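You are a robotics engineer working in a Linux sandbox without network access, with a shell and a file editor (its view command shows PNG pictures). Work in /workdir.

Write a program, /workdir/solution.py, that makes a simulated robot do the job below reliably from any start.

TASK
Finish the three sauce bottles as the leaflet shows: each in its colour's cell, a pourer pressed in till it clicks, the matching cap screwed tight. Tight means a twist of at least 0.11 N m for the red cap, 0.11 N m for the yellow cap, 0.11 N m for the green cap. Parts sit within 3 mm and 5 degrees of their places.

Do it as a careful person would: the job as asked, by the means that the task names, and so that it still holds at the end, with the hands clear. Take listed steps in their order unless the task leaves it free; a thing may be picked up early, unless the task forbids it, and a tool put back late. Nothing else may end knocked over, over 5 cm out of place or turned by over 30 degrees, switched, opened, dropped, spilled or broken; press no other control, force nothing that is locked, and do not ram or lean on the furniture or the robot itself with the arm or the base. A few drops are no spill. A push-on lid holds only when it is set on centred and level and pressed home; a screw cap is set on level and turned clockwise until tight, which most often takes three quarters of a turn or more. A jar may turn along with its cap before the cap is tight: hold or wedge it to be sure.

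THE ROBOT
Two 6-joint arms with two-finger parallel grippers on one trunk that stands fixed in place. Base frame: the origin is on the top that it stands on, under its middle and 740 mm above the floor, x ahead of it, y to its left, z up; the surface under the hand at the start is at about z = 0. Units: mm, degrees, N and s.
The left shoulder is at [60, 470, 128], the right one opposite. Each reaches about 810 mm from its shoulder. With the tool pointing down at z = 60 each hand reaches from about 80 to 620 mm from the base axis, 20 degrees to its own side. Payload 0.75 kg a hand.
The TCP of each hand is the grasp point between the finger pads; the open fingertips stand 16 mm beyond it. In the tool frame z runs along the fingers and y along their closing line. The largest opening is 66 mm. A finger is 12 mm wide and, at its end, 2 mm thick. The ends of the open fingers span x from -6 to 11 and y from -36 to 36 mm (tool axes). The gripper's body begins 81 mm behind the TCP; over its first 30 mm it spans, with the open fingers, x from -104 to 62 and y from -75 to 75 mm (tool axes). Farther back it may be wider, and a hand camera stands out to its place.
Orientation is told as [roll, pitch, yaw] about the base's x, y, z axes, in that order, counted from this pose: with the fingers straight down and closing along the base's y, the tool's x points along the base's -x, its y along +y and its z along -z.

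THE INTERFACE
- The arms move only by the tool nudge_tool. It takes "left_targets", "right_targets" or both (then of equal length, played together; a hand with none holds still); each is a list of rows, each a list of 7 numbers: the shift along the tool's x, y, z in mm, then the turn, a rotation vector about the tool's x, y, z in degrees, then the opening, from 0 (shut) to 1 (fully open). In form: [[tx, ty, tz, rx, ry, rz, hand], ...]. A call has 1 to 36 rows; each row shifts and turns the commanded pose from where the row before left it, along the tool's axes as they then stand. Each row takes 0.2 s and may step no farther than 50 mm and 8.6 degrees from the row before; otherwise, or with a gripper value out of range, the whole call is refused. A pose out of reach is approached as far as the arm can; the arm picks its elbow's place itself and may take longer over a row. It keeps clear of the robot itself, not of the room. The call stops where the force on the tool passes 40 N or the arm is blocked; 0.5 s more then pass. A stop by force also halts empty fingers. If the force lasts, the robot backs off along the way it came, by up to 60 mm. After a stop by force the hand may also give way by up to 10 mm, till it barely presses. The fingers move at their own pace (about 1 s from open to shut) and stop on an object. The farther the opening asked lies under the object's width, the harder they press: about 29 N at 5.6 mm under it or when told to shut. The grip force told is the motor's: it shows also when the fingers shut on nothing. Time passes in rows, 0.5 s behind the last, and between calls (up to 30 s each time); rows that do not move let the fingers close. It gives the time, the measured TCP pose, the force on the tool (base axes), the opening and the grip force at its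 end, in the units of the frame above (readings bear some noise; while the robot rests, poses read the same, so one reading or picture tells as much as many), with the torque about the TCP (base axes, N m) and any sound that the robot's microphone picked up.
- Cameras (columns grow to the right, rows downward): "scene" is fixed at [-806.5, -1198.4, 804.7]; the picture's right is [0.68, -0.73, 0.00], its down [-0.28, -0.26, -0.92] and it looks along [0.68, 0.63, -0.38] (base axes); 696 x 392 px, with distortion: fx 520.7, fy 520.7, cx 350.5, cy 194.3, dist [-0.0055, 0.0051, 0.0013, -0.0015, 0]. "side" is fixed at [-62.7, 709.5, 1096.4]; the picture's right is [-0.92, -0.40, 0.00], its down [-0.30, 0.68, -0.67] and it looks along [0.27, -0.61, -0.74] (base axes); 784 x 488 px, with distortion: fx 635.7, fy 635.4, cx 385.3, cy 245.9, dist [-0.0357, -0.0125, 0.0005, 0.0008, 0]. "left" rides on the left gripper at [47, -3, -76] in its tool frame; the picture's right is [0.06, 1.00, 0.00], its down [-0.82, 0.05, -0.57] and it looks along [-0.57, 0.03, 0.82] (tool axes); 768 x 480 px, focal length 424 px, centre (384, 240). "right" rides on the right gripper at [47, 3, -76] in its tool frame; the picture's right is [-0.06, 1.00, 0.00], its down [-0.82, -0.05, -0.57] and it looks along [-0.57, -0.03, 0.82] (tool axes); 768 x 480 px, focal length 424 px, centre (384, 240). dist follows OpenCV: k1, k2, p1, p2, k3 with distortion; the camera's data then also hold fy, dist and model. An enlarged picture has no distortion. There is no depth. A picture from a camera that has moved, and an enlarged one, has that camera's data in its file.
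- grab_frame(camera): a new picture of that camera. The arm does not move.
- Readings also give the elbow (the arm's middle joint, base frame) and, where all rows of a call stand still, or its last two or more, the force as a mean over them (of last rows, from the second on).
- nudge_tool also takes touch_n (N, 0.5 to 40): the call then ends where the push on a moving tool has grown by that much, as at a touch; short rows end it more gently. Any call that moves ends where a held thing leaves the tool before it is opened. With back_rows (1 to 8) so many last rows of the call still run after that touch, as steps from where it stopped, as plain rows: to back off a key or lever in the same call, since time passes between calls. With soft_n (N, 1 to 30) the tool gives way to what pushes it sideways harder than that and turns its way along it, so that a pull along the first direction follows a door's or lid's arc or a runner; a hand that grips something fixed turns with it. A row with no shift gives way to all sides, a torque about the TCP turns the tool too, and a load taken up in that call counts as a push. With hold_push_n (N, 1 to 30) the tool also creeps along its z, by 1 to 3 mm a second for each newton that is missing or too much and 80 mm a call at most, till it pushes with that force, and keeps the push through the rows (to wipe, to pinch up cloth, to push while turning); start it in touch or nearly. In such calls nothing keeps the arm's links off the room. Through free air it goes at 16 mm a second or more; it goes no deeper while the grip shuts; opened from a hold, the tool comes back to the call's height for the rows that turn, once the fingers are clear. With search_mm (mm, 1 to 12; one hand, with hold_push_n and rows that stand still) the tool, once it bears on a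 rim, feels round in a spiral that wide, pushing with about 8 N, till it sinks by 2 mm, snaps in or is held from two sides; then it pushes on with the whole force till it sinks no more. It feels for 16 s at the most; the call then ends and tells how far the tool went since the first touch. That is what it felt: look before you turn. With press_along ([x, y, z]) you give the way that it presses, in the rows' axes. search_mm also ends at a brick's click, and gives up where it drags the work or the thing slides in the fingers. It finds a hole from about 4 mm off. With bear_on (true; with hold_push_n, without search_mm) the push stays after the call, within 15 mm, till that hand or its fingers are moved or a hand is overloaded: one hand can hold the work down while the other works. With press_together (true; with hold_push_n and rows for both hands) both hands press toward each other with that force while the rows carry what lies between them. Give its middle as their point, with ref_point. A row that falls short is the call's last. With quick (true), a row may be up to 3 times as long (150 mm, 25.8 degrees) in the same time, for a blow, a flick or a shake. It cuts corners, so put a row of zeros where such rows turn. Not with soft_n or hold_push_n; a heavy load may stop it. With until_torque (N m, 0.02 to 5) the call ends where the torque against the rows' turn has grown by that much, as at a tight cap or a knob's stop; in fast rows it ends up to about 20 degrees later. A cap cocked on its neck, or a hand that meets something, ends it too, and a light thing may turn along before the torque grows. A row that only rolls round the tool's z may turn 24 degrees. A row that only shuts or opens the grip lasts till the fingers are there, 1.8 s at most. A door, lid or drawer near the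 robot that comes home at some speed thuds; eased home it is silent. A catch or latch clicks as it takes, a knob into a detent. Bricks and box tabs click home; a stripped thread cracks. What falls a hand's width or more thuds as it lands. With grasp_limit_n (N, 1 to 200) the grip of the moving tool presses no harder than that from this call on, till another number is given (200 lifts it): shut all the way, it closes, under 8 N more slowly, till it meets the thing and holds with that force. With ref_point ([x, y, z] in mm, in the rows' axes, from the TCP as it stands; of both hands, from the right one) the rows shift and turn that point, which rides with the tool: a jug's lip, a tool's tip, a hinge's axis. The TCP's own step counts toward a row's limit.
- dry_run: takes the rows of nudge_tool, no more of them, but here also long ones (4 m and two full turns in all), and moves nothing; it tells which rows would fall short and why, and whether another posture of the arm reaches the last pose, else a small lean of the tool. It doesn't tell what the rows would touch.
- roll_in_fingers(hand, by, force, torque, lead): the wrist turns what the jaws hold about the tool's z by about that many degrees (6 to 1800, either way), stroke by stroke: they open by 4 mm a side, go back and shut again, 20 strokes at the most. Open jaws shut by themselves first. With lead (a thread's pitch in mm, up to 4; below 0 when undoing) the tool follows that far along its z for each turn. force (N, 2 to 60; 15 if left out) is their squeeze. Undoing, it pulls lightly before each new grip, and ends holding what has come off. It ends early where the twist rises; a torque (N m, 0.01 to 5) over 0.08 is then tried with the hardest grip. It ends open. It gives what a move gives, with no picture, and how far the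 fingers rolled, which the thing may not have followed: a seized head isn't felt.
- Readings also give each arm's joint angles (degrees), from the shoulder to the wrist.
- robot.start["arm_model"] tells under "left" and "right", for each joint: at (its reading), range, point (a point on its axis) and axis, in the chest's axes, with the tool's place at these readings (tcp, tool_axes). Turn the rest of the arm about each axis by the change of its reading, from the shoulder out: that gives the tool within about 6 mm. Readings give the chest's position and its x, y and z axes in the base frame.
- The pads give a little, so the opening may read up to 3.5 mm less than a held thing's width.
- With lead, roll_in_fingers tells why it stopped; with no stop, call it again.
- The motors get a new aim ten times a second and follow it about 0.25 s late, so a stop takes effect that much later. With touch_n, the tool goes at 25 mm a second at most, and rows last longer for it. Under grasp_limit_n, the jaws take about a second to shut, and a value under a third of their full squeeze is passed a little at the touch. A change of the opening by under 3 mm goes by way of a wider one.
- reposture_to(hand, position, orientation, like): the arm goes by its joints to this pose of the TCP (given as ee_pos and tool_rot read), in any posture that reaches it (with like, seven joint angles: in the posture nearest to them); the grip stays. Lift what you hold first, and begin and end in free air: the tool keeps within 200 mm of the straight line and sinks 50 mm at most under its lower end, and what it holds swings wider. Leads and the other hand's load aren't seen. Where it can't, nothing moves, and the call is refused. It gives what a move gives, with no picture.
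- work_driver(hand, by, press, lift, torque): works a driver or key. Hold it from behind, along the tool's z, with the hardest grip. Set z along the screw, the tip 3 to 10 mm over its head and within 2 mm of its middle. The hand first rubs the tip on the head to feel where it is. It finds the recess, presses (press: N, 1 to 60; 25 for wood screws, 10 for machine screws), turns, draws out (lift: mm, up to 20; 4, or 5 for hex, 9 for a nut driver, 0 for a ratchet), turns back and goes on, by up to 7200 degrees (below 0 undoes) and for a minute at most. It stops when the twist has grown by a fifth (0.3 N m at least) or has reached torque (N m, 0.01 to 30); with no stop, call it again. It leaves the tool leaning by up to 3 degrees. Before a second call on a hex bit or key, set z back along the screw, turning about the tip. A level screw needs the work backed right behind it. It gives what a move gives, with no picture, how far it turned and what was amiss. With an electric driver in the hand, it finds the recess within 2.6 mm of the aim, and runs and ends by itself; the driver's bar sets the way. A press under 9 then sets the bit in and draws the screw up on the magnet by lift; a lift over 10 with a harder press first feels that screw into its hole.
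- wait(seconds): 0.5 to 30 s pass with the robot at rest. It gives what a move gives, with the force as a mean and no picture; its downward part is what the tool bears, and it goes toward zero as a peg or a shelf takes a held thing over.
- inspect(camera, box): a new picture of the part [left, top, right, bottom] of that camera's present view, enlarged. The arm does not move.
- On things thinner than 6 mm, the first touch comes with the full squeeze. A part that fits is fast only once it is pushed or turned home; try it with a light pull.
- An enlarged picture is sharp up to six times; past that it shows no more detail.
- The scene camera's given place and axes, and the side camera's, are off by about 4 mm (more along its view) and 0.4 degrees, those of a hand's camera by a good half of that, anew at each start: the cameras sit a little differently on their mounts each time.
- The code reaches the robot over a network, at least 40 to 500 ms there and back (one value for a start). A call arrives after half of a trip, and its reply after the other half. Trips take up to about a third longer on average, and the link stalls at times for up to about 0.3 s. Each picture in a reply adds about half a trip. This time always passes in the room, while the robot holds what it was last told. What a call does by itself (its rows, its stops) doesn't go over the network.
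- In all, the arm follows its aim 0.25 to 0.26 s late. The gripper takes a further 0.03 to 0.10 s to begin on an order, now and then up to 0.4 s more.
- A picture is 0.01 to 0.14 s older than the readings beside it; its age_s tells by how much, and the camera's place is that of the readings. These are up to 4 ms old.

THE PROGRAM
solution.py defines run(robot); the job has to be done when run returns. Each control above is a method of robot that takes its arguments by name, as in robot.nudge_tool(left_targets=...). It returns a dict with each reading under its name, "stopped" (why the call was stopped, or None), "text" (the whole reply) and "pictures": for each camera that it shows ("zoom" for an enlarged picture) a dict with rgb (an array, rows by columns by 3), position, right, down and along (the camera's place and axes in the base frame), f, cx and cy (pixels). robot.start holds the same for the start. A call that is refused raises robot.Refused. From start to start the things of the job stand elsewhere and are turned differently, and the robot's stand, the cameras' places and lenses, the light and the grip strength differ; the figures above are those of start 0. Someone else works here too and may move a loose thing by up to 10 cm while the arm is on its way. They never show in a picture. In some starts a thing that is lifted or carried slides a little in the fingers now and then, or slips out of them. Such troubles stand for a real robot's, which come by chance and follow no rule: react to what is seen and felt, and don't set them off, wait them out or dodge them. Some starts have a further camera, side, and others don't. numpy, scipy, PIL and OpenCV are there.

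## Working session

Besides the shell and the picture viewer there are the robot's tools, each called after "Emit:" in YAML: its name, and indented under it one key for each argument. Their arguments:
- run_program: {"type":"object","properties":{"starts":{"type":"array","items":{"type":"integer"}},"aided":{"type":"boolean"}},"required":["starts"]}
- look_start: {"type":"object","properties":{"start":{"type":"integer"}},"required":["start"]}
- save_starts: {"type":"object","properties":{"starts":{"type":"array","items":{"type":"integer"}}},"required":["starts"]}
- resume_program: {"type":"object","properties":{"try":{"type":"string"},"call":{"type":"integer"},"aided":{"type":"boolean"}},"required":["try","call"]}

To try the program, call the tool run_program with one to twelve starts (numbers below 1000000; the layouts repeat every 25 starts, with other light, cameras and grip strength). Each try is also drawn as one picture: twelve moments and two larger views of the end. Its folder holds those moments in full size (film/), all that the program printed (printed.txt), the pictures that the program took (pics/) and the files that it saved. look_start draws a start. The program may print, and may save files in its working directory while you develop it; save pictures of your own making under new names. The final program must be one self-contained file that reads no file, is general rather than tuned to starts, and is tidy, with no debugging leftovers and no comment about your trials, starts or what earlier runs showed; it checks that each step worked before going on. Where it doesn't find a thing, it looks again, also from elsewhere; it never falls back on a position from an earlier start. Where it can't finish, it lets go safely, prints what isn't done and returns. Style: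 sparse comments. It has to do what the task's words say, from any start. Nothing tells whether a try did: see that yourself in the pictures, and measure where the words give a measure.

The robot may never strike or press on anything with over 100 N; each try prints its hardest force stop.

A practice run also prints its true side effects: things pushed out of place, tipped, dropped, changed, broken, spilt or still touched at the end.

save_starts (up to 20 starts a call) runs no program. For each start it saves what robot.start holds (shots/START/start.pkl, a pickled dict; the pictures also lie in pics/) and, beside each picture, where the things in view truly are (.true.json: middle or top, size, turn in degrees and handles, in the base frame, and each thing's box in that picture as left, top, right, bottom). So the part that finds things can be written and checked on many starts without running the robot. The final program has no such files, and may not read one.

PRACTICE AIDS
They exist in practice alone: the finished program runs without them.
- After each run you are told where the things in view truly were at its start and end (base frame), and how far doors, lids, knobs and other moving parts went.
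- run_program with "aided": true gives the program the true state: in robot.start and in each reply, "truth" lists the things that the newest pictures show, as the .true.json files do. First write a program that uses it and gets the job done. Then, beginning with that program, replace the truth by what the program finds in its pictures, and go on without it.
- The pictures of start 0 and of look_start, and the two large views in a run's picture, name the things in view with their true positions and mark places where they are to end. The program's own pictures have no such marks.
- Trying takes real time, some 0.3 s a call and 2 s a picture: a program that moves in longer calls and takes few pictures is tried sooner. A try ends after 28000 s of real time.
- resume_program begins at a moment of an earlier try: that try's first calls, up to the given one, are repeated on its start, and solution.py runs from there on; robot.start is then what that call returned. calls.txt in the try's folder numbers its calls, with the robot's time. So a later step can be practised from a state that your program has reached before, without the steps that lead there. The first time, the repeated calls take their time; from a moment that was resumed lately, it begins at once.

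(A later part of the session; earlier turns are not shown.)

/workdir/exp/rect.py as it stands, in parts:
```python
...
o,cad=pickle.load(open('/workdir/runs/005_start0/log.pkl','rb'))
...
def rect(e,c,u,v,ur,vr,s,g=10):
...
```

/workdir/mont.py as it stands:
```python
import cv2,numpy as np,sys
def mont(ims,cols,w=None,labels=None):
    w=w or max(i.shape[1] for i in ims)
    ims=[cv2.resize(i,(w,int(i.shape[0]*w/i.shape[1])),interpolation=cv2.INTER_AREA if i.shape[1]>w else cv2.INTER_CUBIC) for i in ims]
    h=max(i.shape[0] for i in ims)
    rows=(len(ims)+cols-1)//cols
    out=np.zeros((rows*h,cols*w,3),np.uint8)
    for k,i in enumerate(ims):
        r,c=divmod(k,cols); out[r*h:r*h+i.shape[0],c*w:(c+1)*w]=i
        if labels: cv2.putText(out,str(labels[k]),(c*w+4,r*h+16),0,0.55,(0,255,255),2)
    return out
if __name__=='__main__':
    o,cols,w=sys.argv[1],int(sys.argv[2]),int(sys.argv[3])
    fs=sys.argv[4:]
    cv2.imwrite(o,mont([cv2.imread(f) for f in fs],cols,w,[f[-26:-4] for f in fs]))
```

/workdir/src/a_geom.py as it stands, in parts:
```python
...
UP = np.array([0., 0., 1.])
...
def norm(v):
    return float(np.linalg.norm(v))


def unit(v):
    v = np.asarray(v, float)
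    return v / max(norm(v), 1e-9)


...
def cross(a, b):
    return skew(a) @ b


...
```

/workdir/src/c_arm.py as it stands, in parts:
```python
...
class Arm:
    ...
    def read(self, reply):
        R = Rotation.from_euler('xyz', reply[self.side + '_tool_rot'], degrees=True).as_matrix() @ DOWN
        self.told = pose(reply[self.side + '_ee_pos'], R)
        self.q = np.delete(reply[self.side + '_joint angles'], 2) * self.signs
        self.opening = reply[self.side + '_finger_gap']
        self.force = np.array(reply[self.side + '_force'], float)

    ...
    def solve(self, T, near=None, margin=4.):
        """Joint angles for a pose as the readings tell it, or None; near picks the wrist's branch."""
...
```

```bash
cd /workdir; cat src/c_arm.py; cat exp/h.py; cat exp/e2.py; cat exp/rect.py
```

```text
# ---------------------------------------------------------------- the arms

UPPER, FOREARM, WRIST = np.array([60., 0, 300]), 300., 199.7
FLANGE = np.array([[0, 0, 1.], [0, 1, 0], [-1, 0, 0]])
# Spread of an arm's errors: joint zeros, tool offset, base offset, sag of shoulder, elbow and wrist.
ERROR_SPREAD = np.array([1, 1, 1, 3, 2, 2, 4, 3, 4, .5, .5, 2, 3, 3, 2, .3, .3, .3, .4, .4, .5])


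class Arm:
    """Kinematics of one arm, the errors of its readings, and what it was last told."""

    def __init__(self, side, start):
        self.side, self.sign = side, -1 if side == 'left' else 1
        model = start['arm_model'][side]
        self.shoulder = np.array(model['point'][1], float) + np.round(start['chest position'])
        self.signs = np.array([self.sign, 1, 1, self.sign, 1, self.sign])
        self.limits = np.sort(np.delete(model['range'], 2, 0) * self.signs[:, None], axis=1)
        self.errors = np.zeros(len(ERROR_SPREAD))
        self.fingers = np.eye(4)
        self.read(start)
        self.command, self.grip = self.told.copy(), 1.
        picture = start['pictures'][side]
        axes = Rotation.from_matrix(np.c_[picture['right'], picture['down'], picture['along']]).as_matrix()
        self.mount = inv(self.told) @ pose(picture['position'], axes)

    def read(self, reply):
        R = Rotation.from_euler('xyz', reply[self.side + '_tool_rot'], degrees=True).as_matrix() @ DOWN
        self.told = pose(reply[self.side + '_ee_pos'], R)
        self.q = np.delete(reply[self.side + '_joint angles'], 2) * self.signs
        self.opening = reply[self.side + '_finger_gap']
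        self.force = np.array(reply[self.side + '_force'], float)

    def joint_axes(self, q):
        """A point on each joint's axis, its direction, and the pose of the tool."""
        waist = rz(q[0])
        upper = waist @ ry(q[1])
        elbow = self.shoulder + upper @ UPPER
        fore = upper @ ry(q[2] - 90)
        wrist = elbow + fore[:, 0] * FOREARM
        rolled = fore @ rx(q[3])
        hand = rolled @ ry(q[4]) @ rx(q[5])
        points = np.array([self.shoulder, self.shoulder, elbow, wrist, wrist, wrist])
        axes = np.array([UP, waist[:, 1], waist[:, 1], fore[:, 0], rolled[:, 1], hand[:, 0]])
        return points, axes, pose(wrist + hand[:, 0] * WRIST, hand @ FLANGE)

    def solve(self, T, near=None, margin=4.):
        """Joint angles for a pose as the readings tell it, or None; near picks the wrist's branch."""
        d = T[:3, 3] - T[:3, 2] * WRIST - self.shoulder
        reach, upper = norm(d), norm(UPPER)
        if not 120 < reach < upper + FOREARM - margin:
            return None
        lean = np.degrees(np.arctan2(UPPER[0], UPPER[2]))
        at_shoulder = np.degrees(np.arccos((upper ** 2 + reach ** 2 - FOREARM ** 2) / (2 * upper * reach)))
        at_elbow = np.degrees(np.arccos((upper ** 2 + FOREARM ** 2 - reach ** 2) / (2 * upper * FOREARM)))
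        q = [heading(d), angle(d, UP) - at_shoulder - lean, 180 - at_elbow + lean]
        M = (rz(q[0]) @ ry(q[1] + q[2] - 90)).T @ T[:3, :3] @ FLANGE.T
        wrist = np.degrees([np.arctan2(M[1, 0], -M[2, 0]), np.arccos(np.clip(M[0, 0], -1, 1)),
                            np.arctan2(M[0, 1], M[0, 2])])
        q = np.r_[q, wrist]
        if near is not None:
            other = np.r_[q[:3], q[3] + 180, -q[4], q[5] + 180]
            q = min((near + wrap(c - near) for c in (q, other)), key=lambda c: abs(c - near).sum())
        inside = (q > self.limits[:, 0] + margin) & (q < self.limits[:, 1] - margin)
        return q if inside.all() else None

    def levers(self, joints):
        """How far gravity reaches out from shoulder, elbow and wrist, relative to a usual posture."""
        points, axes, T = joints
        arms = np.cross(T[:3, 3] - points[[1, 2, 4]], -UP)
        return (arms * axes[[1, 2, 4]]).sum(1) / [300, 300, 200] - [1.5, .9, 0]

    def corrected(self, told, joints):
        """Where the hand really is when the readings give the pose told."""
        e, (points, axes, _) = self.errors, joints
        offsets = e[:6].copy()
        offsets[[1, 2, 4]] += e[18:] * self.levers(joints)
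        T = told @ pose(e[6:9], turn(e[9:12]))
        for j in range(5, -1, -1):
            T = about(points[j], turn(axes[j] * offsets[j])) @ T
        return shifted(about(self.shoulder, turn(e[15:18])) @ T, e[12:15])

    def jacobian(self, joints, point):
        points, axes, _ = joints
        return np.c_[np.cross(axes, point - points) * RAD, axes].T

    def error_slopes(self, joints, point):
        J, T = self.jacobian(joints, point), joints[2]
        return np.c_[J, carry(T[:3, 3], point) @ np.kron(np.eye(2), T[:3, :3]), carry(self.shoulder, point),
                     J[:, [1, 2, 4]] * self.levers(joints)]

    @property
    def tool(self):
        return self.corrected(self.told, self.joint_axes(self.q)) @ self.fingers

    def aim(self, T, near=None, margin=4.):
        """The reading and joint angles at which the fingers really stand at T, or None."""
        told = T @ inv(self.fingers) @ inv(pose(self.errors[6:9], turn(self.errors[9:12])))
        for last in (False, False, True):
            q = self.solve(told, near, margin if last else -8.) if last else self.rough(told, near)
            if last or q is None:
                return None if q is None else (told, q)
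            joints = self.joint_axes(q)
            told = told @ inv(self.corrected(told, joints) @ self.fingers) @ T

    def rough(self, told, near):
        d = told[:3, 3] - told[:3, 2] * WRIST - self.shoulder
        over = max(norm(d) - 604, 0)
        limits, self.limits = self.limits, self.limits + [-40, 40]
        q = self.solve(shifted(told, -unit(d) * over), near, 1.) if over < 25 else None
        self.limits = limits
        return q


class Calibration:
    """Estimates both arms' errors and the caddy's pose from all sightings of the caddy."""
    FLOOR = np.diag([.25, .25, .25, .06, .06, .06]) ** 2

    def __init__(self, arms):
        self.arms, self.sightings, self.places = arms, [], []

    @property
    def caddy(self):
        x, y, yaw = self.places[-1]
        return pose([x, y, 0], rz(yaw))

    def new_place(self, T):
        self.places.append(np.array([T[0, 3], T[1, 3], heading(T[:3, 0])]))

    def add(self, view, fit):
        info = fit['info'] @ np.linalg.inv(np.eye(6) + self.FLOOR @ fit['info'])
        self.sightings.append((view.arm, view.told, view.joints, fit['camera'], (info + info.T) / 2,
                               len(self.places) - 1))
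        for _ in range(3 if len(self.sightings) < 20 else 1):
            self.step()

    def step(self):
        n = len(ERROR_SPREAD)
        spread = np.r_[ERROR_SPREAD, ERROR_SPREAD, np.full(3 * len(self.places), 1e3)]
        H = np.diag(1 / spread ** 2)
        b = -H @ np.r_[self.arms[0].errors, self.arms[1].errors, np.zeros(3 * len(self.places))]
        top = pose([0, 0, CADDY_TOP])
        for arm, told, joints, camera, info, k in self.sightings:
            x, y, yaw = self.places[k]
            caddy = pose([x, y, 0], rz(yaw)) @ top
            seen = arm.corrected(told @ inv(arm.mount), joints) @ arm.mount @ inv(camera) @ top
            local = np.kron(np.eye(2), rz(-yaw))
            r = local @ gap(seen, caddy)
            A = np.zeros((6, len(b)))
            i = self.arms.index(arm) * n
            A[:, i:i + n] = local @ arm.error_slopes(joints, caddy[:3, 3])
            A[:, 2 * n + 3 * k:2 * n + 3 * k + 3] = -local[:, [0, 1, 5]]
            w = info / (1 + r @ info @ r / 40) if len(self.sightings) > 14 else info
            H += A.T @ w @ A
            b += A.T @ w @ r
        self.covariance = np.linalg.inv(H)
        x = self.covariance @ b
        for i, arm in enumerate(self.arms):
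            arm.errors = arm.errors + x[i * n:i * n + n]
        self.places = [p + x[2 * n + 3 * k:2 * n + 3 * k + 3] for k, p in enumerate(self.places)]


import pickle,time
np.set_printoptions(linewidth=200,suppress=True,precision=2)
class X:
    def __init__(s,robot):
        s.r=robot; s.arms=[Arm('left',robot.start),Arm('right',robot.start)]; s.cal=Calibration(s.arms); s.log=[]; s.truth=robot.start.get('truth'); s.txt=open('out.txt','w')
    def p(s,*a): print(*a,file=s.txt,flush=True)
    def take(s,r):
        s.last=r
        for a in s.arms: a.read(r)
        if r.get('truth'): s.truth=r['truth']
        return r
    def rows(s,a,told,g,step=40,astep=8):
        d=gap(a.command,told); n=int(max(1,np.ceil(norm(d[:3])/step),np.ceil(norm(d[3:])/astep))); out=[]; C=a.command
        for i in range(n):
            N=moved(C,d/n); D=inv(C)@N; out.append([*D[:3,3].tolist(),*turn_of(D[:3,:3]).tolist(),g]); C=N
        a.command=C; a.grip=g
        return out
    def send(s,a,told,g=None,step=40,astep=8,hold=0,**kw):
        g=a.grip if g is None else g
        rows=s.rows(a,told,g,step,astep)+[[0,0,0,0,0,0,g]]*hold
        while rows:
            r=s.take(s.r.nudge_tool(**{a.side+'_targets':rows[:36]},**kw)); rows=rows[36:]
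            if r['stopped']: s.p('STOP',r['stopped']); break
        return r
    def go(s,a,T,g=None,**kw):
        r=a.aim(T,a.q,1)
        if r is None: s.p('unreachable',T[:3,3]); return None
        return s.send(a,r[0],g,**kw)
    def look(s,a,tag='',cal=True,box=None):
        r=s.r.grab_frame(camera=a.side) if box is None else s.r.inspect(camera=a.side,box=box)
        pic=r['pictures'][a.side if box is None else 'zoom']; v=View(pic,a)
        if cal and box is None:
            f=spot_caddy(v)
            if f:
                if not s.cal.places: s.cal.new_place(f[0])
                e=gap(v.T@inv(f[1]['camera'])@pose([0,0,46]),s.cal.caddy@pose([0,0,46]))
                s.p('cal',a.side,tag,e,f[1]['count']); s.cal.add(v,f[1]); v.place()
        s.log.append(dict(tag=tag,side=a.side,view=v,truth=r.get('truth'),tools=[(b.told.copy(),b.q.copy()) for b in s.arms]))
        return v
    def save(s):
        out=[]
        for e in s.log:
            v=e['view']; v.place()
            out.append(dict(tag=e['tag'],side=e['side'],T=v.T,f=v.f,centre=v.centre,opening=v.opening,png=cv2.imencode('.png',v.rgb[...,::-1])[1],truth=e['truth'],mount=v.arm.mount,
               tools=[b.corrected(t,b.joint_axes(q)) for b,(t,q) in zip(s.arms,e['tools'])]))
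        pickle.dump((out,s.cal.caddy),open('log.pkl','wb'))
    def thing(s,name,k=0,truth=None):
        tr=truth or s.r.start['truth']; cad=[t for t in tr if 'caddy' in t['name']][0]
        t=[t for t in tr if name in t['name']][k]
        return np.array(t['centre'])+(s.cal.caddy[:3,3]-cad['centre'])*[1,1,0],t
    def viewpose(s,a,c,dist,yaw,tilt=0,roll=0,u=-.33):
        az=heading(c-a.shoulder)
        R=rz(az)@ry(-tilt)@rx(roll)@rz(yaw)@DOWN
        d=R@unit([u,0,.94]); return pose(c-d*dist-R@[47,0,-76],R)
    def park(s,a): s.go(a,pose([260,-a.sign*400,280],DOWN))
    def calibrate(s):
        c=np.array([t for t in s.truth if 'caddy' in t['name']][0]['centre'])+[0,0,23]
        for a in s.arms: s.look(a,'start')
        for a in s.arms: s.park(a)
        for a in s.arms:
            for dist,yaw,tilt,roll in ((270,0,10,0),(240,70,15,10),(290,30,35,-15),(250,-70,20,-10),(300,-30,5,12),(230,0,25,0)):
                if s.go(a,s.viewpose(a,c,dist,yaw,tilt,roll),hold=2): s.look(a,'cal')
            s.park(a)
def run(robot):
    x=X(robot); x.calibrate(); L,R=x.arms
    for a in (L,R):
        for g in (.66,.47,.2,0,1):
            x.send(a,a.command,g,hold=3); x.look(a,'fingers',False)
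    for yaw in (0,90,180):
        x.go(L,pose([300,130,200],rz(-90+yaw)@DOWN),hold=2)
        if yaw==0: x.go(R,pose([300,-150,235],rz(90)@ry(-70)@DOWN),hold=2)
        x.look(R,'gripper',False)
    x.park(L); x.park(R)
    def close(a,c,tag,views,size):
        for dist,yaw,tilt in views:
            if x.go(a,x.viewpose(a,c,dist,yaw,tilt),hold=2):
                v=x.look(a,tag); p=v.project(c); h=size*v.f/dist/2
                x.look(a,tag+' zoom',box=[int(max(0,p[0]-h*1.6)),int(max(0,p[1]-h)),int(min(768,p[0]+h*1.6)),int(min(480,p[1]+h))])
    close(R,x.thing('pourer',1)[0],'lying pourer',[(130,0,-10),(130,70,0)],44)
    close(R,x.thing('pourer',0)[0],'pourer',[(150,0,40)],44)
    close(R,x.thing('red cap')[0],'cap',[(160,0,40)],60)
    x.park(R)
    close(L,x.thing('green sauce')[0],'lying bottle',[(230,0,0),(230,-60,0)],110)
    x.park(L)
    close(L,x.thing('yellow sauce')[0]+[0,0,30],'bottle',[(200,0,45),(190,0,0)],100)
    x.park(L)
    T=pose([330,-60,200],rz(55)@DOWN); x.go(R,T,hold=2); T=shifted(T,[0,0,-50]); x.go(R,T,hold=2)
    def show(t): 
        q=R.solve(R.command,R.q,0); q2=R.solve(R.told,R.q,0); x.p(t,'%.1f'%x.last['clock'],gap(R.command,R.told),'lag',q-q2,R.force)
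    show('arrive')
    for i in range(3): x.take(robot.wait(seconds=2)); show('wait')
    for ax in range(3):
        for d in (2,2,2,-2,-2,-2,-2,-2,-2,2,2,2):
            b=R.told; x.send(R,shifted(R.command,np.eye(3)[ax]*d),hold=1); show('%d %d %s'%(ax,d,gap(b,R.told)[:3]))
    x.go(R,pose([280,-110,200],rz(55)@DOWN),0); x.go(R,pose([280,-110,40],rz(55)@DOWN),0,hold=2); show('above')
    x.send(R,shifted(R.command,[0,0,-45]),step=3,touch_n=5); show('touch'); x.p(x.last['text'][:300],R.tool[:3,3])
    x.send(R,R.command,hold=3); show('hold'); x.p(R.tool[:3,3])
    x.send(R,shifted(R.command,[0,0,40]),hold=2); show('up'); x.p(R.tool[:3,3])
    x.save()
import pickle,sys
sys.path.insert(0,'/workdir')
from mont import mont
for f in ('a_geom',): exec(open(f'/workdir/src/{f}.py').read())
np.set_printoptions(linewidth=200,suppress=True,precision=2)
o,cad=pickle.load(open('/workdir/runs/005_start0/log.pkl','rb'))
def prj(e,P):
    d=(P-e['T'][:3,3])@e['T'][:3,:3]; return d[...,:2]/d[...,2:]*e['f']+e['centre']
def rect(e,c,u,v,ur,vr,s,g=10):
    U,V=np.meshgrid(np.arange(ur[0],ur[1],1/s),np.arange(vr[0],vr[1],1/s))
    xy=prj(e,c+U[...,None]*u+V[...,None]*v).astype(np.float32)
    im=cv2.remap(cv2.imdecode(e['png'],1),xy,None,cv2.INTER_CUBIC); ov=im.copy()
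    for a in range(ur[0]//g*g,ur[1],g):
        x=int((a-ur[0])*s); cv2.line(ov,(x,0),(x,9999),(255,0,0)); 
        if a%(2*g)==0: cv2.putText(im,str(a),(x,12),0,.4,(255,0,0)); cv2.putText(ov,str(a),(x,12),0,.4,(255,0,0))
    for a in range(vr[0]//g*g,vr[1],g):
        x=int((a-vr[0])*s); cv2.line(ov,(0,x),(9999,x),(255,0,0)); cv2.putText(im,str(a),(0,x),0,.4,(255,0,0)); cv2.putText(ov,str(a),(0,x),0,.4,(255,0,0))
    return cv2.addWeighted(im,.7,ov,.3,0)
if __name__=='__main__':
    g=[e for e in o if e['tag']=='gripper']
    T=g[0]['tools'][0]; a=rect(g[0],T[:3,3],T[:3,1],T[:3,2],(-100,100),(-220,30),3.5)
    T=g[1]['tools'][0]; s=np.sign((g[1]['T'][:3,3]-T[:3,3])@T[:3,1]); b=rect(g[1],T[:3,3],T[:3,0],T[:3,2],(-130,80),(-220,30),3.5)
    c=rect(g[1],T[:3,3]+s*36*T[:3,1],T[:3,0],T[:3,2],(-50,50),(-220,30),3.5)
    cv2.imwrite('/workdir/v/a.png',np.hstack([a,b,c]))
```

View /workdir/start0/pics/000_side.png

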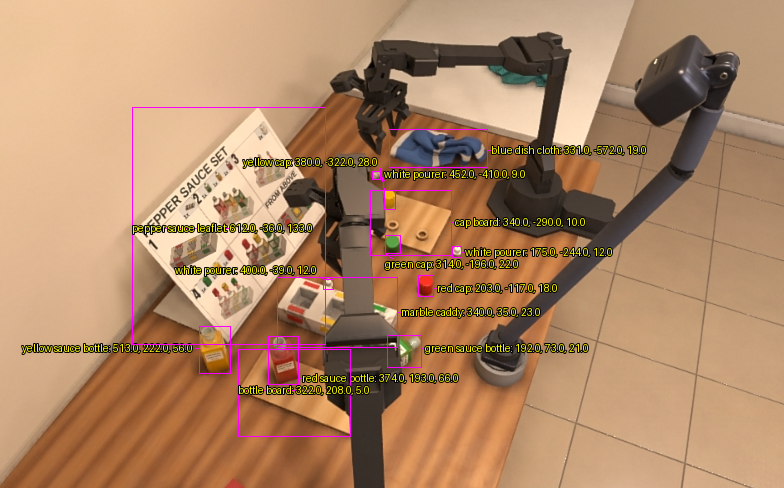

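```bash
cd /workdir; export OMP_NUM_THREADS=1; cat > exp/m1.py <<'E'
exec(open('/workdir/exp/rect.py').read().split("if __name__")[0])
ims=[cv2.imdecode(e['png'],1) for e in o if e['tag'].endswith('zoom')]
print([(e['tag'],e['f']) for e in o if e['tag'].endswith('zoom')])
cv2.imwrite('/workdir/v/a.png',mont(ims,3,600))
for t in o[-1]['truth'] or []: print(t)
print(cad)
E
python3 exp/m1.py; cat mont.py; cat shots/0/pics/000_side.true.json | head -c 3000
```

```text
[('lying pourer zoom', 1417.5), ('lying pourer zoom', 1415.0), ('cap zoom', 1273.5), ('lying bottle zoom', 1003.1), ('lying bottle zoom', 1003.1), ('bottle zoom', 961.1), ('bottle zoom', 913.2)]
{'name': 'marble caddy', 'centre': [340.0, 35.0, 23.0], 'size': [232.0, 88.0, 46.0], 'yaw': -179.0, 'tilt': 0, 'foot_top_z': [0.0, 46.0]}
{'name': 'red sauce bottle', 'centre': [374.0, 193.0, 66.0], 'size': [42.0, 42.0, 112.0], 'yaw': 134.0, 'tilt': 0, 'foot_top_z': [10.0, 122.0]}
{'name': 'yellow sauce bottle', 'centre': [513.0, 222.0, 56.0], 'size': [42.0, 42.0, 112.0], 'yaw': 130.0, 'tilt': 0, 'foot_top_z': [0.0, 112.0]}
{'name': 'green sauce bottle', 'centre': [192.0, 73.0, 21.0], 'size': [42.0, 42.0, 112.0], 'yaw': -118.0, 'tilt': 90, 'foot_top_z': [0.0, 42.0]}
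{'name': 'white pourer', 'centre': [175.0, -244.0, 12.0], 'size': [20.0, 20.0, 24.0], 'yaw': -118.0, 'tilt': 0, 'foot_top_z': [0.0, 24.0]}
{'name': 'red cap', 'centre': [203.0, -117.0, 18.0], 'size': [31.0, 31.0, 35.0], 'yaw': 59.0, 'tilt': 0, 'foot_top_z': [0.0, 35.0]}
{'name': 'white pourer', 'centre': [452.0, -410.0, 9.0], 'size': [20.0, 20.0, 24.0], 'yaw': 175.0, 'tilt': 109, 'foot_top_z': [-4.0, 23.0]}
{'name': 'yellow cap', 'centre': [310.0, -281.0, 28.0], 'size': [31.0, 31.0, 35.0], 'yaw': -28.0, 'tilt': 0, 'foot_top_z': [10.0, 45.0]}
{'name': 'white pourer', 'centre': [400.0, -39.0, 12.0], 'size': [20.0, 20.0, 24.0], 'yaw': 168.0, 'tilt': 0, 'foot_top_z': [0.0, 24.0]}
{'name': 'green cap', 'centre': [314.0, -196.0, 22.0], 'size': [31.0, 31.0, 35.0], 'yaw': -114.0, 'tilt': 21, 'foot_top_z': [-2.0, 46.0]}
{'name': 'bottle board', 'centre': [322.0, 208.0, 5.0], 'size': [100.0, 240.0, 10.0], 'yaw': -89.0, 'tilt': 0, 'foot_top_z': [0.0, 10.0]}
{'name': 'pepper sauce leaflet', 'centre': [612.0, -36.0, 133.0], 'size': [420.0, 193.0, 265.0], 'yaw': -91.0, 'tilt': 0, 'foot_top_z': [0.0, 265.0]}
{'name': 'cap board', 'centre': [340.0, -290.0, 10.0], 'size': [150.0, 220.0, 20.0], 'yaw': -90.0, 'tilt': 0, 'foot_top_z': [0.0, 20.0]}
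{'name': 'blue dish cloth', 'centre': [331.0, -572.0, 19.0], 'corners': [[226.0, -572.0, 1.0], [221.0, -618.0, 6.0], [440.0, -611.0, 13.0], [451.0, -498.0, 16.0]], 'top_z': 60.0}
{'name': 'red napkin', 'centre': [351.0, 509.0, 13.0], 'corners': [[214.0, 523.0, 4.0], [263.0, 430.0, 11.0], [453.0, 488.0, 13.0], [426.0, 574.0, 11.0]], 'top_z': 49.0}
[[ -1.     0.01   0.   337.29]
 [ -0.01  -1.     0.    36.23]
 [  0.     0.     1.     0.  ]
 [  0.     0.     0.     1.  ]]
import cv2,numpy as np,sys
def mont(ims,cols,w=None,labels=None):
    w=w or max(i.shape[1] for i in ims)
    ims=[cv2.resize(i,(w,int(i.shape[0]*w/i.shape[1])),interpolation=cv2.INTER_AREA if i.shape[1]>w else cv2.INTER_CUBIC) for i in ims]
    h=max(i.shape[0] for i in ims)
    rows=(len(ims)+cols-1)//cols
    out=np.zeros((rows*h,cols*w,3),np.uint8)
    for k,i in enumerate(ims):
        r,c=divmod(k,cols); out[r*h:r*h+i.shape[0],c*w:(c+1)*w]=i
        if labels: cv2.putText(out,str(labels[k]),(c*w+4,r*h+16),0,0.55,(0,255,255),2)
    return out
if __name__=='__main__':
    o,cols,w=sys.argv[1],int(sys.argv[2]),int(sys.argv[3])
    fs=sys.argv[4:]
    cv2.imwrite(o,mont([cv2.imread(f) for f in fs],cols,w,[f[-26:-4] for f in fs]))
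{"time_s": 0.0, "things": [{"name": "marble caddy", "centre": [340.0, 35.0, 23.0], "size": [232.0, 88.0, 46.0], "yaw": -179.0, "tilt": 0, "foot_top_z": [0.0, 46.0], "box": [277, 277, 397, 347]}, {"name": "red sauce bottle", "centre": [374.0, 193.0, 66.0], "size": [42.0, 42.0, 112.0], "yaw": 134.0, "tilt": 0, "foot_top_z": [10.0, 122.0], "box": [268, 336, 298, 384]}, {"name": "yellow sauce bottle", "centre": [513.0, 222.0, 56.0], "size": [42.0, 42.0, 112.0], "yaw": 130.0, "tilt": 0, "foot_top_z": [0.0, 112.0], "box": [199, 326, 230, 373]}, {"name": "green sauce bottle", "centre": [192.0, 73.0, 21.0], "size": [42.0, 42.0, 112.0], "yaw": -118.0, "tilt": 90, "foot_top_z": [0.0, 42.0], "box": [387, 335, 421, 367]}, {"name": "white pourer", "centre": [175.0, -244.0, 12.0], "size": [20.0, 20.0, 24.0], "yaw": -118.0, "tilt": 0, "foot_top_z": [0.0, 24.0], "box": [452, 246, 461, 257]}, {"name": "red cap", "centre": [203.0, -117.0, 18.0], "size": [31.0, 31.0, 35.0], "yaw": 59.0, "tilt": 0, "foot_top_z": [0.0, 35.0], "box": [418, 275, 433, 296]}, {"name": "white pourer", "centre": [452.0, -410.0, 9.0], "size": [20.0, 20.0, 24.0], "yaw": 175.0, "tilt": 109, "foot_top_z": [-4.0, 23.0], "box": [372, 171, 380, 179]}, {"name": "yellow cap", "centre": [380.0, -322.0, 28.0], "size": [31.0, 31.0, 35.0], "yaw": -70.0, "tilt": 0, "foot_top_z": [10.0, 45.0], "box": [384, 190, 395, 209]}, {"name": "white pourer", "centre": [400.0, -39.0, 12.0], "size": [20.0, 20.0, 24.0], "yaw": 168.0, "tilt": 0, "foot_top_z": [0.0, 24.0], "box": [323, 279, 333, 289]}, {"name": "green cap", "centre": [314.0, -196.0, 22.0], "size": [31.0, 31.0, 35.0], "yaw": -114.0, "tilt": 21, "foot_top_z": [-2.0, 45.0], "box": [385, 235, 400, 253]}, {"name": "cap board", "centre": [340.0, -290.0, 10.0], "size": [150.0, 220.0,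 20.0], "yaw": -90.0, "tilt": 0, "foot_top_z": [0.0, 20.0], "box": [370, 190, 451, 255]}, {"name": "bottle board", "centre": [322.0, 208.0, 5.0], "size": [100.0, 240.0, 10.0], "yaw": -89.0, "tilt": 0, "foot_top_z": [0.0, 10.0], "box": [238, 349, 350, 436]}, {"name": "pepper sauce leaflet", "centre": [612.0, -36.0, 133.0], "size": [420.0, 193.0, 265.0], "yaw": -91.0, "tilt": 0, "foot_top_z": [0.0, 265.0], "box": [132, 107, 325, 344]}, {"name": "blue dish cloth", "centre": [331.0, -572.0, 19.0], "corners": [[226.0, -572.0, 1.0], [221.0, -618.0, 6.0], [440.0, -611.0, 13.0], [451.0, -498.0, 16.0]], "top_z": 60.0, "box": [389, 129, 487, 167]}]}
```

View /workdir/v/a.png

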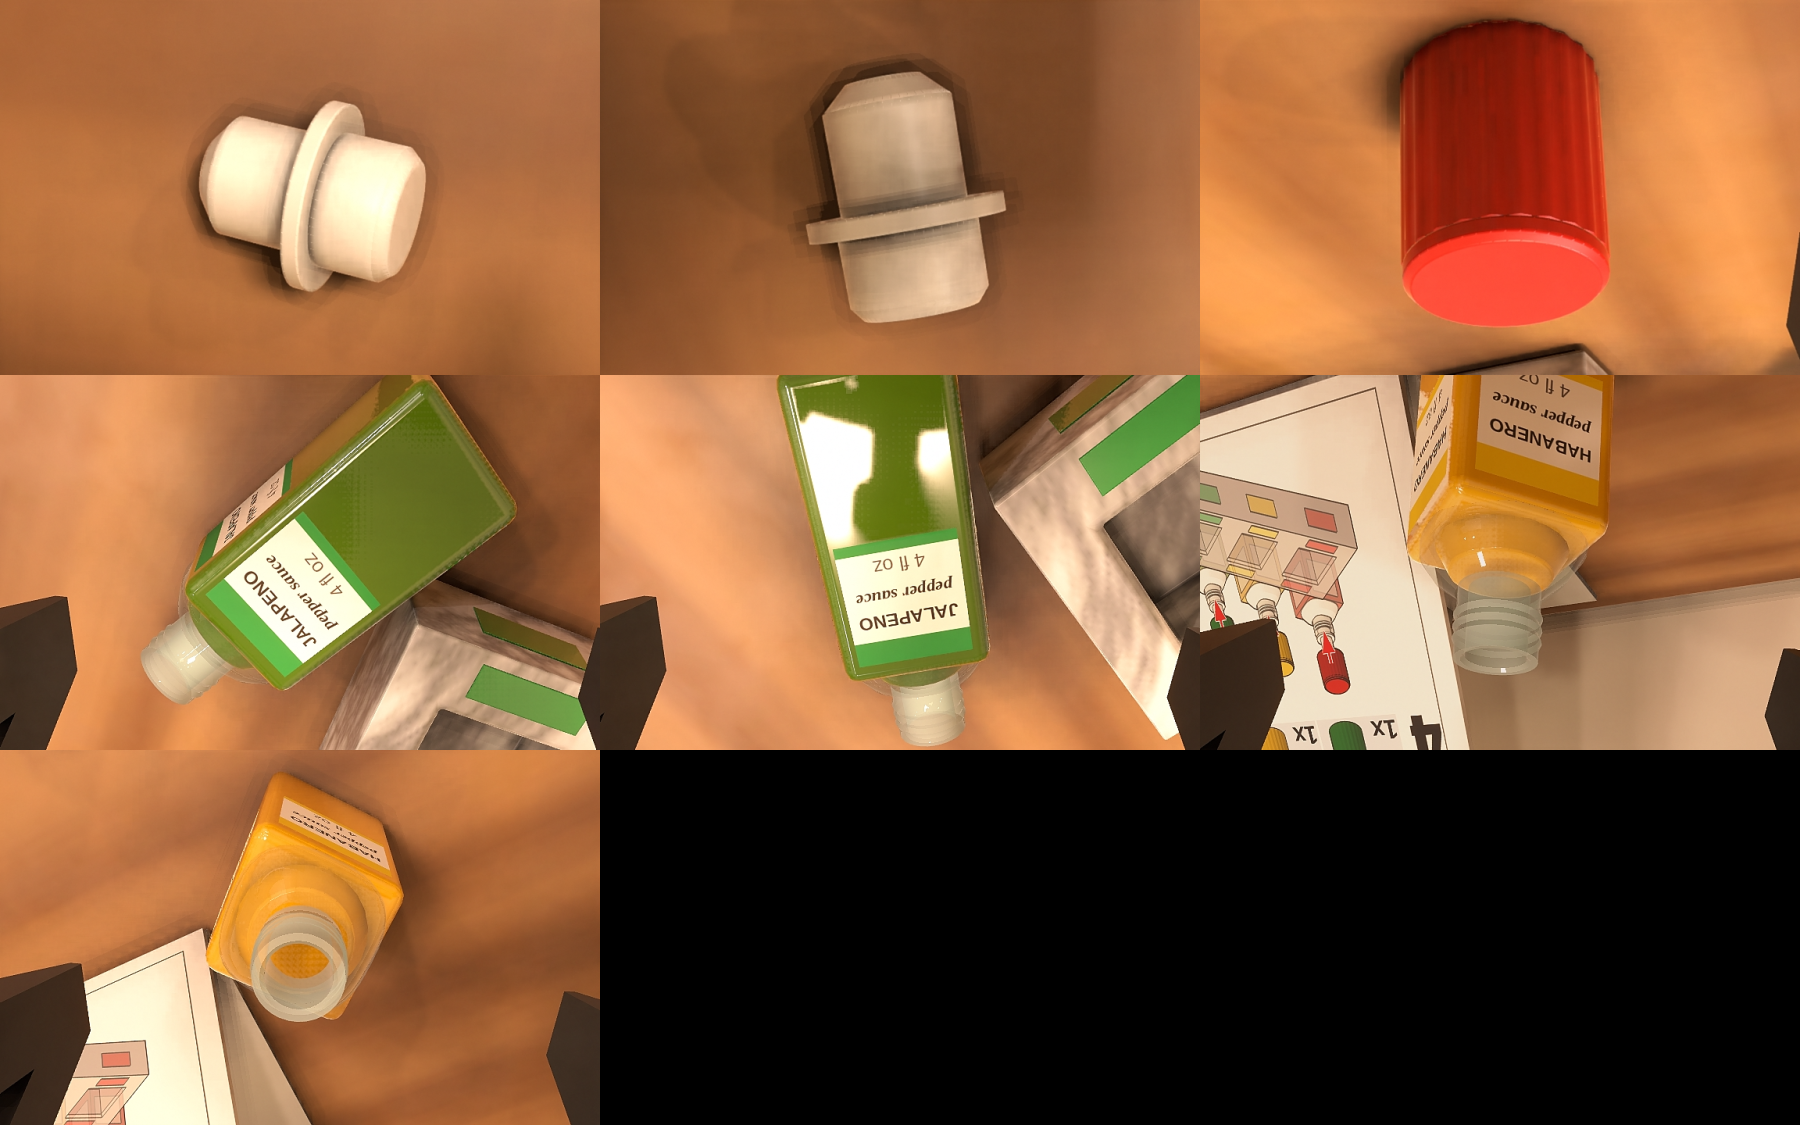

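```bash
cd /workdir; export OMP_NUM_THREADS=1; grep -v '^cal' runs/005_start0/out.txt | cut -c1-190
```

```text
unreachable [ 152.58 -282.5    60.47]
arrive 119.4 [ 0.33  1.41  3.   -0.42 -0.14 -0.01] lag [-0.2  -0.5   1.39  0.35 -1.17 -0.23] [2.8 5.3 6.1]
wait 122.0 [ 0.33  1.01  2.2  -0.42 -0.14 -0.01] lag [-0.17 -0.43  1.13  0.35 -0.97 -0.21] [2.2 3.6 3.5]
wait 124.6 [ 0.33  0.81  1.8  -0.51 -0.09 -0.01] lag [-0.16 -0.48  1.13  0.36 -1.03 -0.2 ] [1.2 2.4 2.6]
wait 127.2 [ 0.73  0.81  1.6  -0.51 -0.09 -0.01] lag [-0.13 -0.53  1.18  0.36 -1.02 -0.16] [1.1 2.  2.4]
0 2 [ 0.  -0.1 -0.1] 128.2 [-1.27  0.71  1.5  -0.51 -0.09  0.09] lag [-0.31 -0.26  0.71  0.36 -0.83 -0.25] [-1.2 -0.6  0.7]
0 2 [ 1.4 -0.1  0.8] 129.1 [-1.87  0.61  2.3  -0.33 -0.19  0.09] lag [-0.36  0.01  0.43  0.35 -0.61 -0.29] [ -9.6 -12.9  -4.2]
0 2 [ 2.6 -0.5  0.3] 130.2 [-1.27  0.11  2.6  -0.3  -0.33  0.08] lag [-0.31  0.12  0.3   0.44 -0.49 -0.24] [ -9.4 -14.1  -4.5]
0 -2 [ 0.   0.1 -0.1] 131.2 [ 0.73  0.21  2.5  -0.3  -0.33  0.08] lag [-0.12 -0.16  0.74  0.44 -0.65 -0.06] [2.5 2.6 4. ]
0 -2 [-1.4 -0.3 -2.3] 132.2 [ 1.33 -0.09  0.2  -0.51 -0.09  0.09] lag [-0.01 -0.45  0.78  0.36 -0.71  0.06] [4.4 6.  4.9]
0 -2 [-2.  -0.1 -1.9] 133.2 [ 1.33 -0.19 -1.7  -0.68  0.01  0.09] lag [-0.01 -0.61  0.69  0.37 -0.65  0.06] [5.4 6.8 3.6]
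0 -2 [-1.7 -0.1 -2.5] 134.2 [ 1.63 -0.29 -4.2  -0.94  0.17  0.09] lag [ 0.02 -0.91  0.69  0.38 -0.66  0.09] [7.2 9.7 4.8]
0 -2 [-1.3 -0.5 -2. ] 135.2 [ 2.33 -0.79 -6.2  -1.2   0.32  0.09] lag [ 0.12 -1.17  0.73  0.39 -0.74  0.18] [ 8.2 11.2  3.8]
0 -2 [-2.4  0.4 -1.9] 136.2 [ 1.93 -0.39 -8.1  -1.37  0.42 -0.01] lag [ 0.05 -1.38  0.71  0.4  -0.71  0.01] [ 8.9 12.6  3.8]
0 2 [-0.2  0.   0. ] 137.2 [-0.27 -0.39 -8.1  -1.37  0.42 -0.01] lag [-0.16 -1.11  0.27  0.4  -0.54 -0.2 ] [ 6.7 10.1  1.9]
0 2 [ 0.3 -0.1  0.1] 138.2 [-1.97 -0.49 -8.   -1.37  0.42 -0.01] lag [-0.32 -0.88 -0.09  0.41 -0.41 -0.36] [-3.  -4.5 -3.9]
0 2 [1.8 0.3 1.9] 139.1 [-2.17 -0.19 -6.1  -1.11  0.27  0.09] lag [-0.36 -0.63 -0.12  0.39 -0.32 -0.29] [-5.9 -7.7 -6.2]
1 2 [0.7 0.5 1.3] 140.1 [-1.47 -1.69 -4.8  -0.85  0.12  0.09] lag [-0.19 -0.18 -0.62  0.38  0.02 -0.12] [-5.7 -9.2 -5.5]
1 2 [0.9 2.1 4.4] 141.1 [-0.57 -1.59 -0.4  -0.42 -0.14  0.09] lag [-0.09  0.15 -0.32  0.35 -0.11 -0.02] [ -8.4 -13.3  -4.6]
1 2 [0.6 1.3 1.4] 142.1 [ 0.03 -2.29  1.   -0.21 -0.38 -0.02] lag [-0.03  0.48 -0.59  0.43  0.14 -0.06] [ -9.2 -15.1  -4.1]
1 -2 [0.  0.1 0. ] 143.1 [ 0.03 -0.19  1.   -0.21 -0.38 -0.02] lag [-0.16  0.07  0.08  0.44 -0.12 -0.2 ] [-4.2 -6.8 -1.5]
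1 -2 [-0.6 -1.  -1.5] 144.1 [-0.57  0.81 -0.5  -0.42 -0.14 -0.01] lag [-0.25 -0.31  0.42  0.35 -0.38 -0.28] [3.1 4.8 3.3]
1 -2 [-0.9 -2.2 -3.5] 145.0 [-1.47  0.61 -4.   -0.94  0.17  0.09] lag [-0.34 -0.68  0.36  0.38 -0.55 -0.27] [7.1 9.9 4.2]
1 -2 [ 0.7 -1.8 -2.4] 146.0 [-0.77  0.81 -6.4  -1.2   0.32  0.09] lag [-0.29 -1.08  0.56  0.4  -0.65 -0.23] [ 7.1 12.4  3.2]
1 -2 [ 0.  -1.4 -3.2] 147.0 [-0.77  1.41 -9.6  -1.46  0.47  0.09] lag [-0.34 -1.49  0.6   0.42 -0.58 -0.28] [ 8.3 14.   3.7]
1 -2 [ 0.4 -2.1 -2.8] 148.0 [ -0.37   1.31 -12.4   -1.71   0.62   0.09] lag [-0.3  -1.8   0.58  0.44 -0.54 -0.25] [ 9.1 16.9  2.4]
1 2 [0.  0.  0.2] 149.0 [ -0.37  -0.69 -12.2   -1.71   0.62   0.09] lag [-0.17 -1.43  0.01  0.44 -0.35 -0.11] [ 0.6  0.6 -3.2]
1 2 [0.5 1.1 1.4] 150.0 [  0.13  -1.59 -10.8   -1.46   0.47   0.09] lag [-0.05 -1.06 -0.33  0.42 -0.09  0.  ] [-3.4 -5.1 -4.9]
1 2 [0.8 1.8 4.3] 150.9 [ 0.93 -1.79 -6.5  -1.02  0.22  0.09] lag [ 0.05 -0.65 -0.17  0.39 -0.15  0.11] [-5.  -8.7 -5.5]
2 2 [-0.2  0.4  2.4] 151.9 [ 0.73 -1.39 -6.1  -1.02  0.22  0.09] lag [ 0.   -0.69 -0.03  0.39 -0.25  0.07] [-4.1 -9.  -5.7]
2 2 [-0.2 -0.3  0.3] 152.9 [ 0.53 -1.69 -7.8  -1.11  0.27  0.09] lag [ 0.   -0.7  -0.33  0.39 -0.04  0.07] [-3.8 -7.3 -5.9]
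2 2 [0.3 0.2 3.4] 153.9 [ 0.83 -1.49 -6.4  -0.94  0.17  0.09] lag [ 0.02 -0.59 -0.25  0.38 -0.04  0.09] [-2.5 -4.6 -3.8]
2 -2 [-0.1  0.1  0.1] 154.9 [ 0.73 -1.39 -4.3  -0.94  0.17  0.09] lag [ 0.01 -0.58  0.13  0.38 -0.43  0.07] [2.7 3.3 1.6]
2 -2 [ 0.4  0.7 -1.1] 155.9 [ 1.13 -0.69 -3.4  -0.77  0.06  0.09] lag [ 0.   -0.59  0.33  0.37 -0.41  0.07] [5.4 8.9 4. ]
2 -2 [-0.4 -0.2 -1.7] 156.8 [ 0.73 -0.89 -3.1  -0.85  0.12  0.09] lag [-0.02 -0.58  0.37  0.38 -0.56  0.04] [5.7 8.3 4.5]
2 -2 [-0.2 -0.6 -2.5] 157.8 [ 0.53 -1.49 -3.6  -0.94  0.17  0.09] lag [-0.01 -0.53  0.19  0.38 -0.53  0.05] [6.5 9.5 3.2]
2 -2 [ 0.1  0.6 -1.5] 158.8 [ 0.63 -0.89 -3.1  -0.77  0.06  0.09] lag [-0.03 -0.49  0.22  0.37 -0.4   0.03] [5.  7.5 5.1]
2 -2 [ 0.1  0.4 -0.4] 159.8 [ 0.73 -0.49 -1.5  -0.68  0.01  0.09] lag [-0.05 -0.48  0.5   0.37 -0.6   0.01] [5.9 6.8 4.1]
2 2 [ 0.  -0.1 -0.1] 160.8 [ 0.73 -0.59 -3.6  -0.68  0.01  0.09] lag [-0.04 -0.49  0.13  0.37 -0.21  0.02] [3.4 6.1 1.9]
2 2 [-0.3 -0.3  0. ] 161.8 [ 0.43 -0.89 -5.6  -0.77  0.06  0.09] lag [-0.05 -0.51 -0.23  0.37  0.07  0.01] [-0.1 -0.9 -1.9]
2 2 [-0.5 -0.6  1.7] 162.8 [-0.07 -1.49 -5.9  -1.02  0.22  0.09] lag [-0.07 -0.57 -0.19  0.39 -0.22 -0.  ] [-5.2 -7.7 -5.2]
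above 165.9 [ 2.03 -0.09  5.63  0.24 -0.58 -0.01] lag [ 0.07  0.64  0.2   0.42 -0.33 -0.15] [0.2 1.1 4.8]
STOP stopped in row 12 (right hand): the force on the tool changed by as much as was asked; the commanded pose now lies on the row's line, as far along as the tool got
touch 168.9 [ 2.23  0.31 22.93  0.24 -0.58  0.09] lag [ 0.06  2.51  1.04  0.45 -3.04 -0.11] [4.7 5.4 2. ]
clock: 168.9
left_ee_pos: [259.8, 399.2, 278.8]
left_tool_rot: [-3.7, -0.6, -1.4]
left_force: [1.3, 0.5, 1.6]
left_ft_torque: [0.05, 0.14, -0.04]
left_finger_gap: 66.2
left_gripper_force: 0.0
left_joint angles: [16.3, -27.9, 0.0, 106.9, 3.5, 99.5, 15.4]
left_elbow: [-24.5, 496.0, 420.8]
right_ee_pos [ 282.3  -109.79   17.95]
hold 170.2 [ 1.23 -1.19 22.93 -0.19 -0.32  0.09] lag [ 0.05  2.52  1.03  0.47 -3.54 -0.13] [-0.1 -2.  -0.7]
[ 281.3  -111.29   17.98]
up 171.4 [-1.17 -4.09 11.73 -1.66  0.54  0.1 ] lag [-0.04  0.79  1.31  0.48 -3.79 -0.18] [ 0.7  0.  -7.8]
[ 278.84 -113.99   46.82]
```

```bash
cd /workdir; export OMP_NUM_THREADS=1; cat > exp/m1.py <<'E'
exec(open('/workdir/exp/rect.py').read().split("if __name__")[0])
Z=[e for e in o if e['tag'].endswith('zoom')]
def ray(e,xy):
    return e['T'][:3,3],unit(e['T'][:3,:3]@np.r_[(np.array(xy)-e['centre'])/e['f'],1])
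def tri(*rs):
    A=sum(np.eye(3)-np.outer(d,d) for p,d in rs); b=sum((np.eye(3)-np.outer(d,d))@p for p,d in rs)
    x=np.linalg.solve(A,b); print('miss',[norm(np.cross(x-p,d)) for p,d in rs]); return x
k=768/600
fl=tri(ray(Z[0],np.array([322,196])*k),ray(Z[1],np.array([306,217])*k)); print(fl)
# axis: through tip
tip=tri(ray(Z[0],np.array([208,166])*k),ray(Z[1],np.array([284,76])*k)); print(tip,norm(tip-fl))
ax=unit(tip-fl); print(ax)
e=Z[1]; side=unit(cross(ax,e['T'][:3,3]-fl))
a=rect(e,fl,side,ax,(-14,14),(-14,18),22,2)
# standing bottle
m=tri(ray(Z[5],np.array([294,660-375])*k),ray(Z[6],np.array([299,976-750])*k)); print('mouth',m)
e=Z[5]; side=unit(cross(UP,e['T'][:3,3]-m))
b=rect(e,m*[1,1,0],side,UP,(-32,32),(56,120),11,2)
c=rect(Z[6],m,np.array([1.,0,0]),np.array([0,1.,0]),(-16,16),(-16,16),22,2)
cv2.imwrite('/workdir/v/a.png',np.hstack([a,b,c]))
E
python3 exp/m1.py
```

```text
miss [0.009763506286228974, 0.009763506286201137]
[ 449.47 -406.53   10.87]
miss [0.041931664299191186, 0.04193166429931188]
[ 448.1  -419.97    6.71] 14.13818068906716
[-0.1  -0.95 -0.29]
miss [0.2309513143737031, 0.23095131437361482]
mouth [509.38 223.58 112.44]
```

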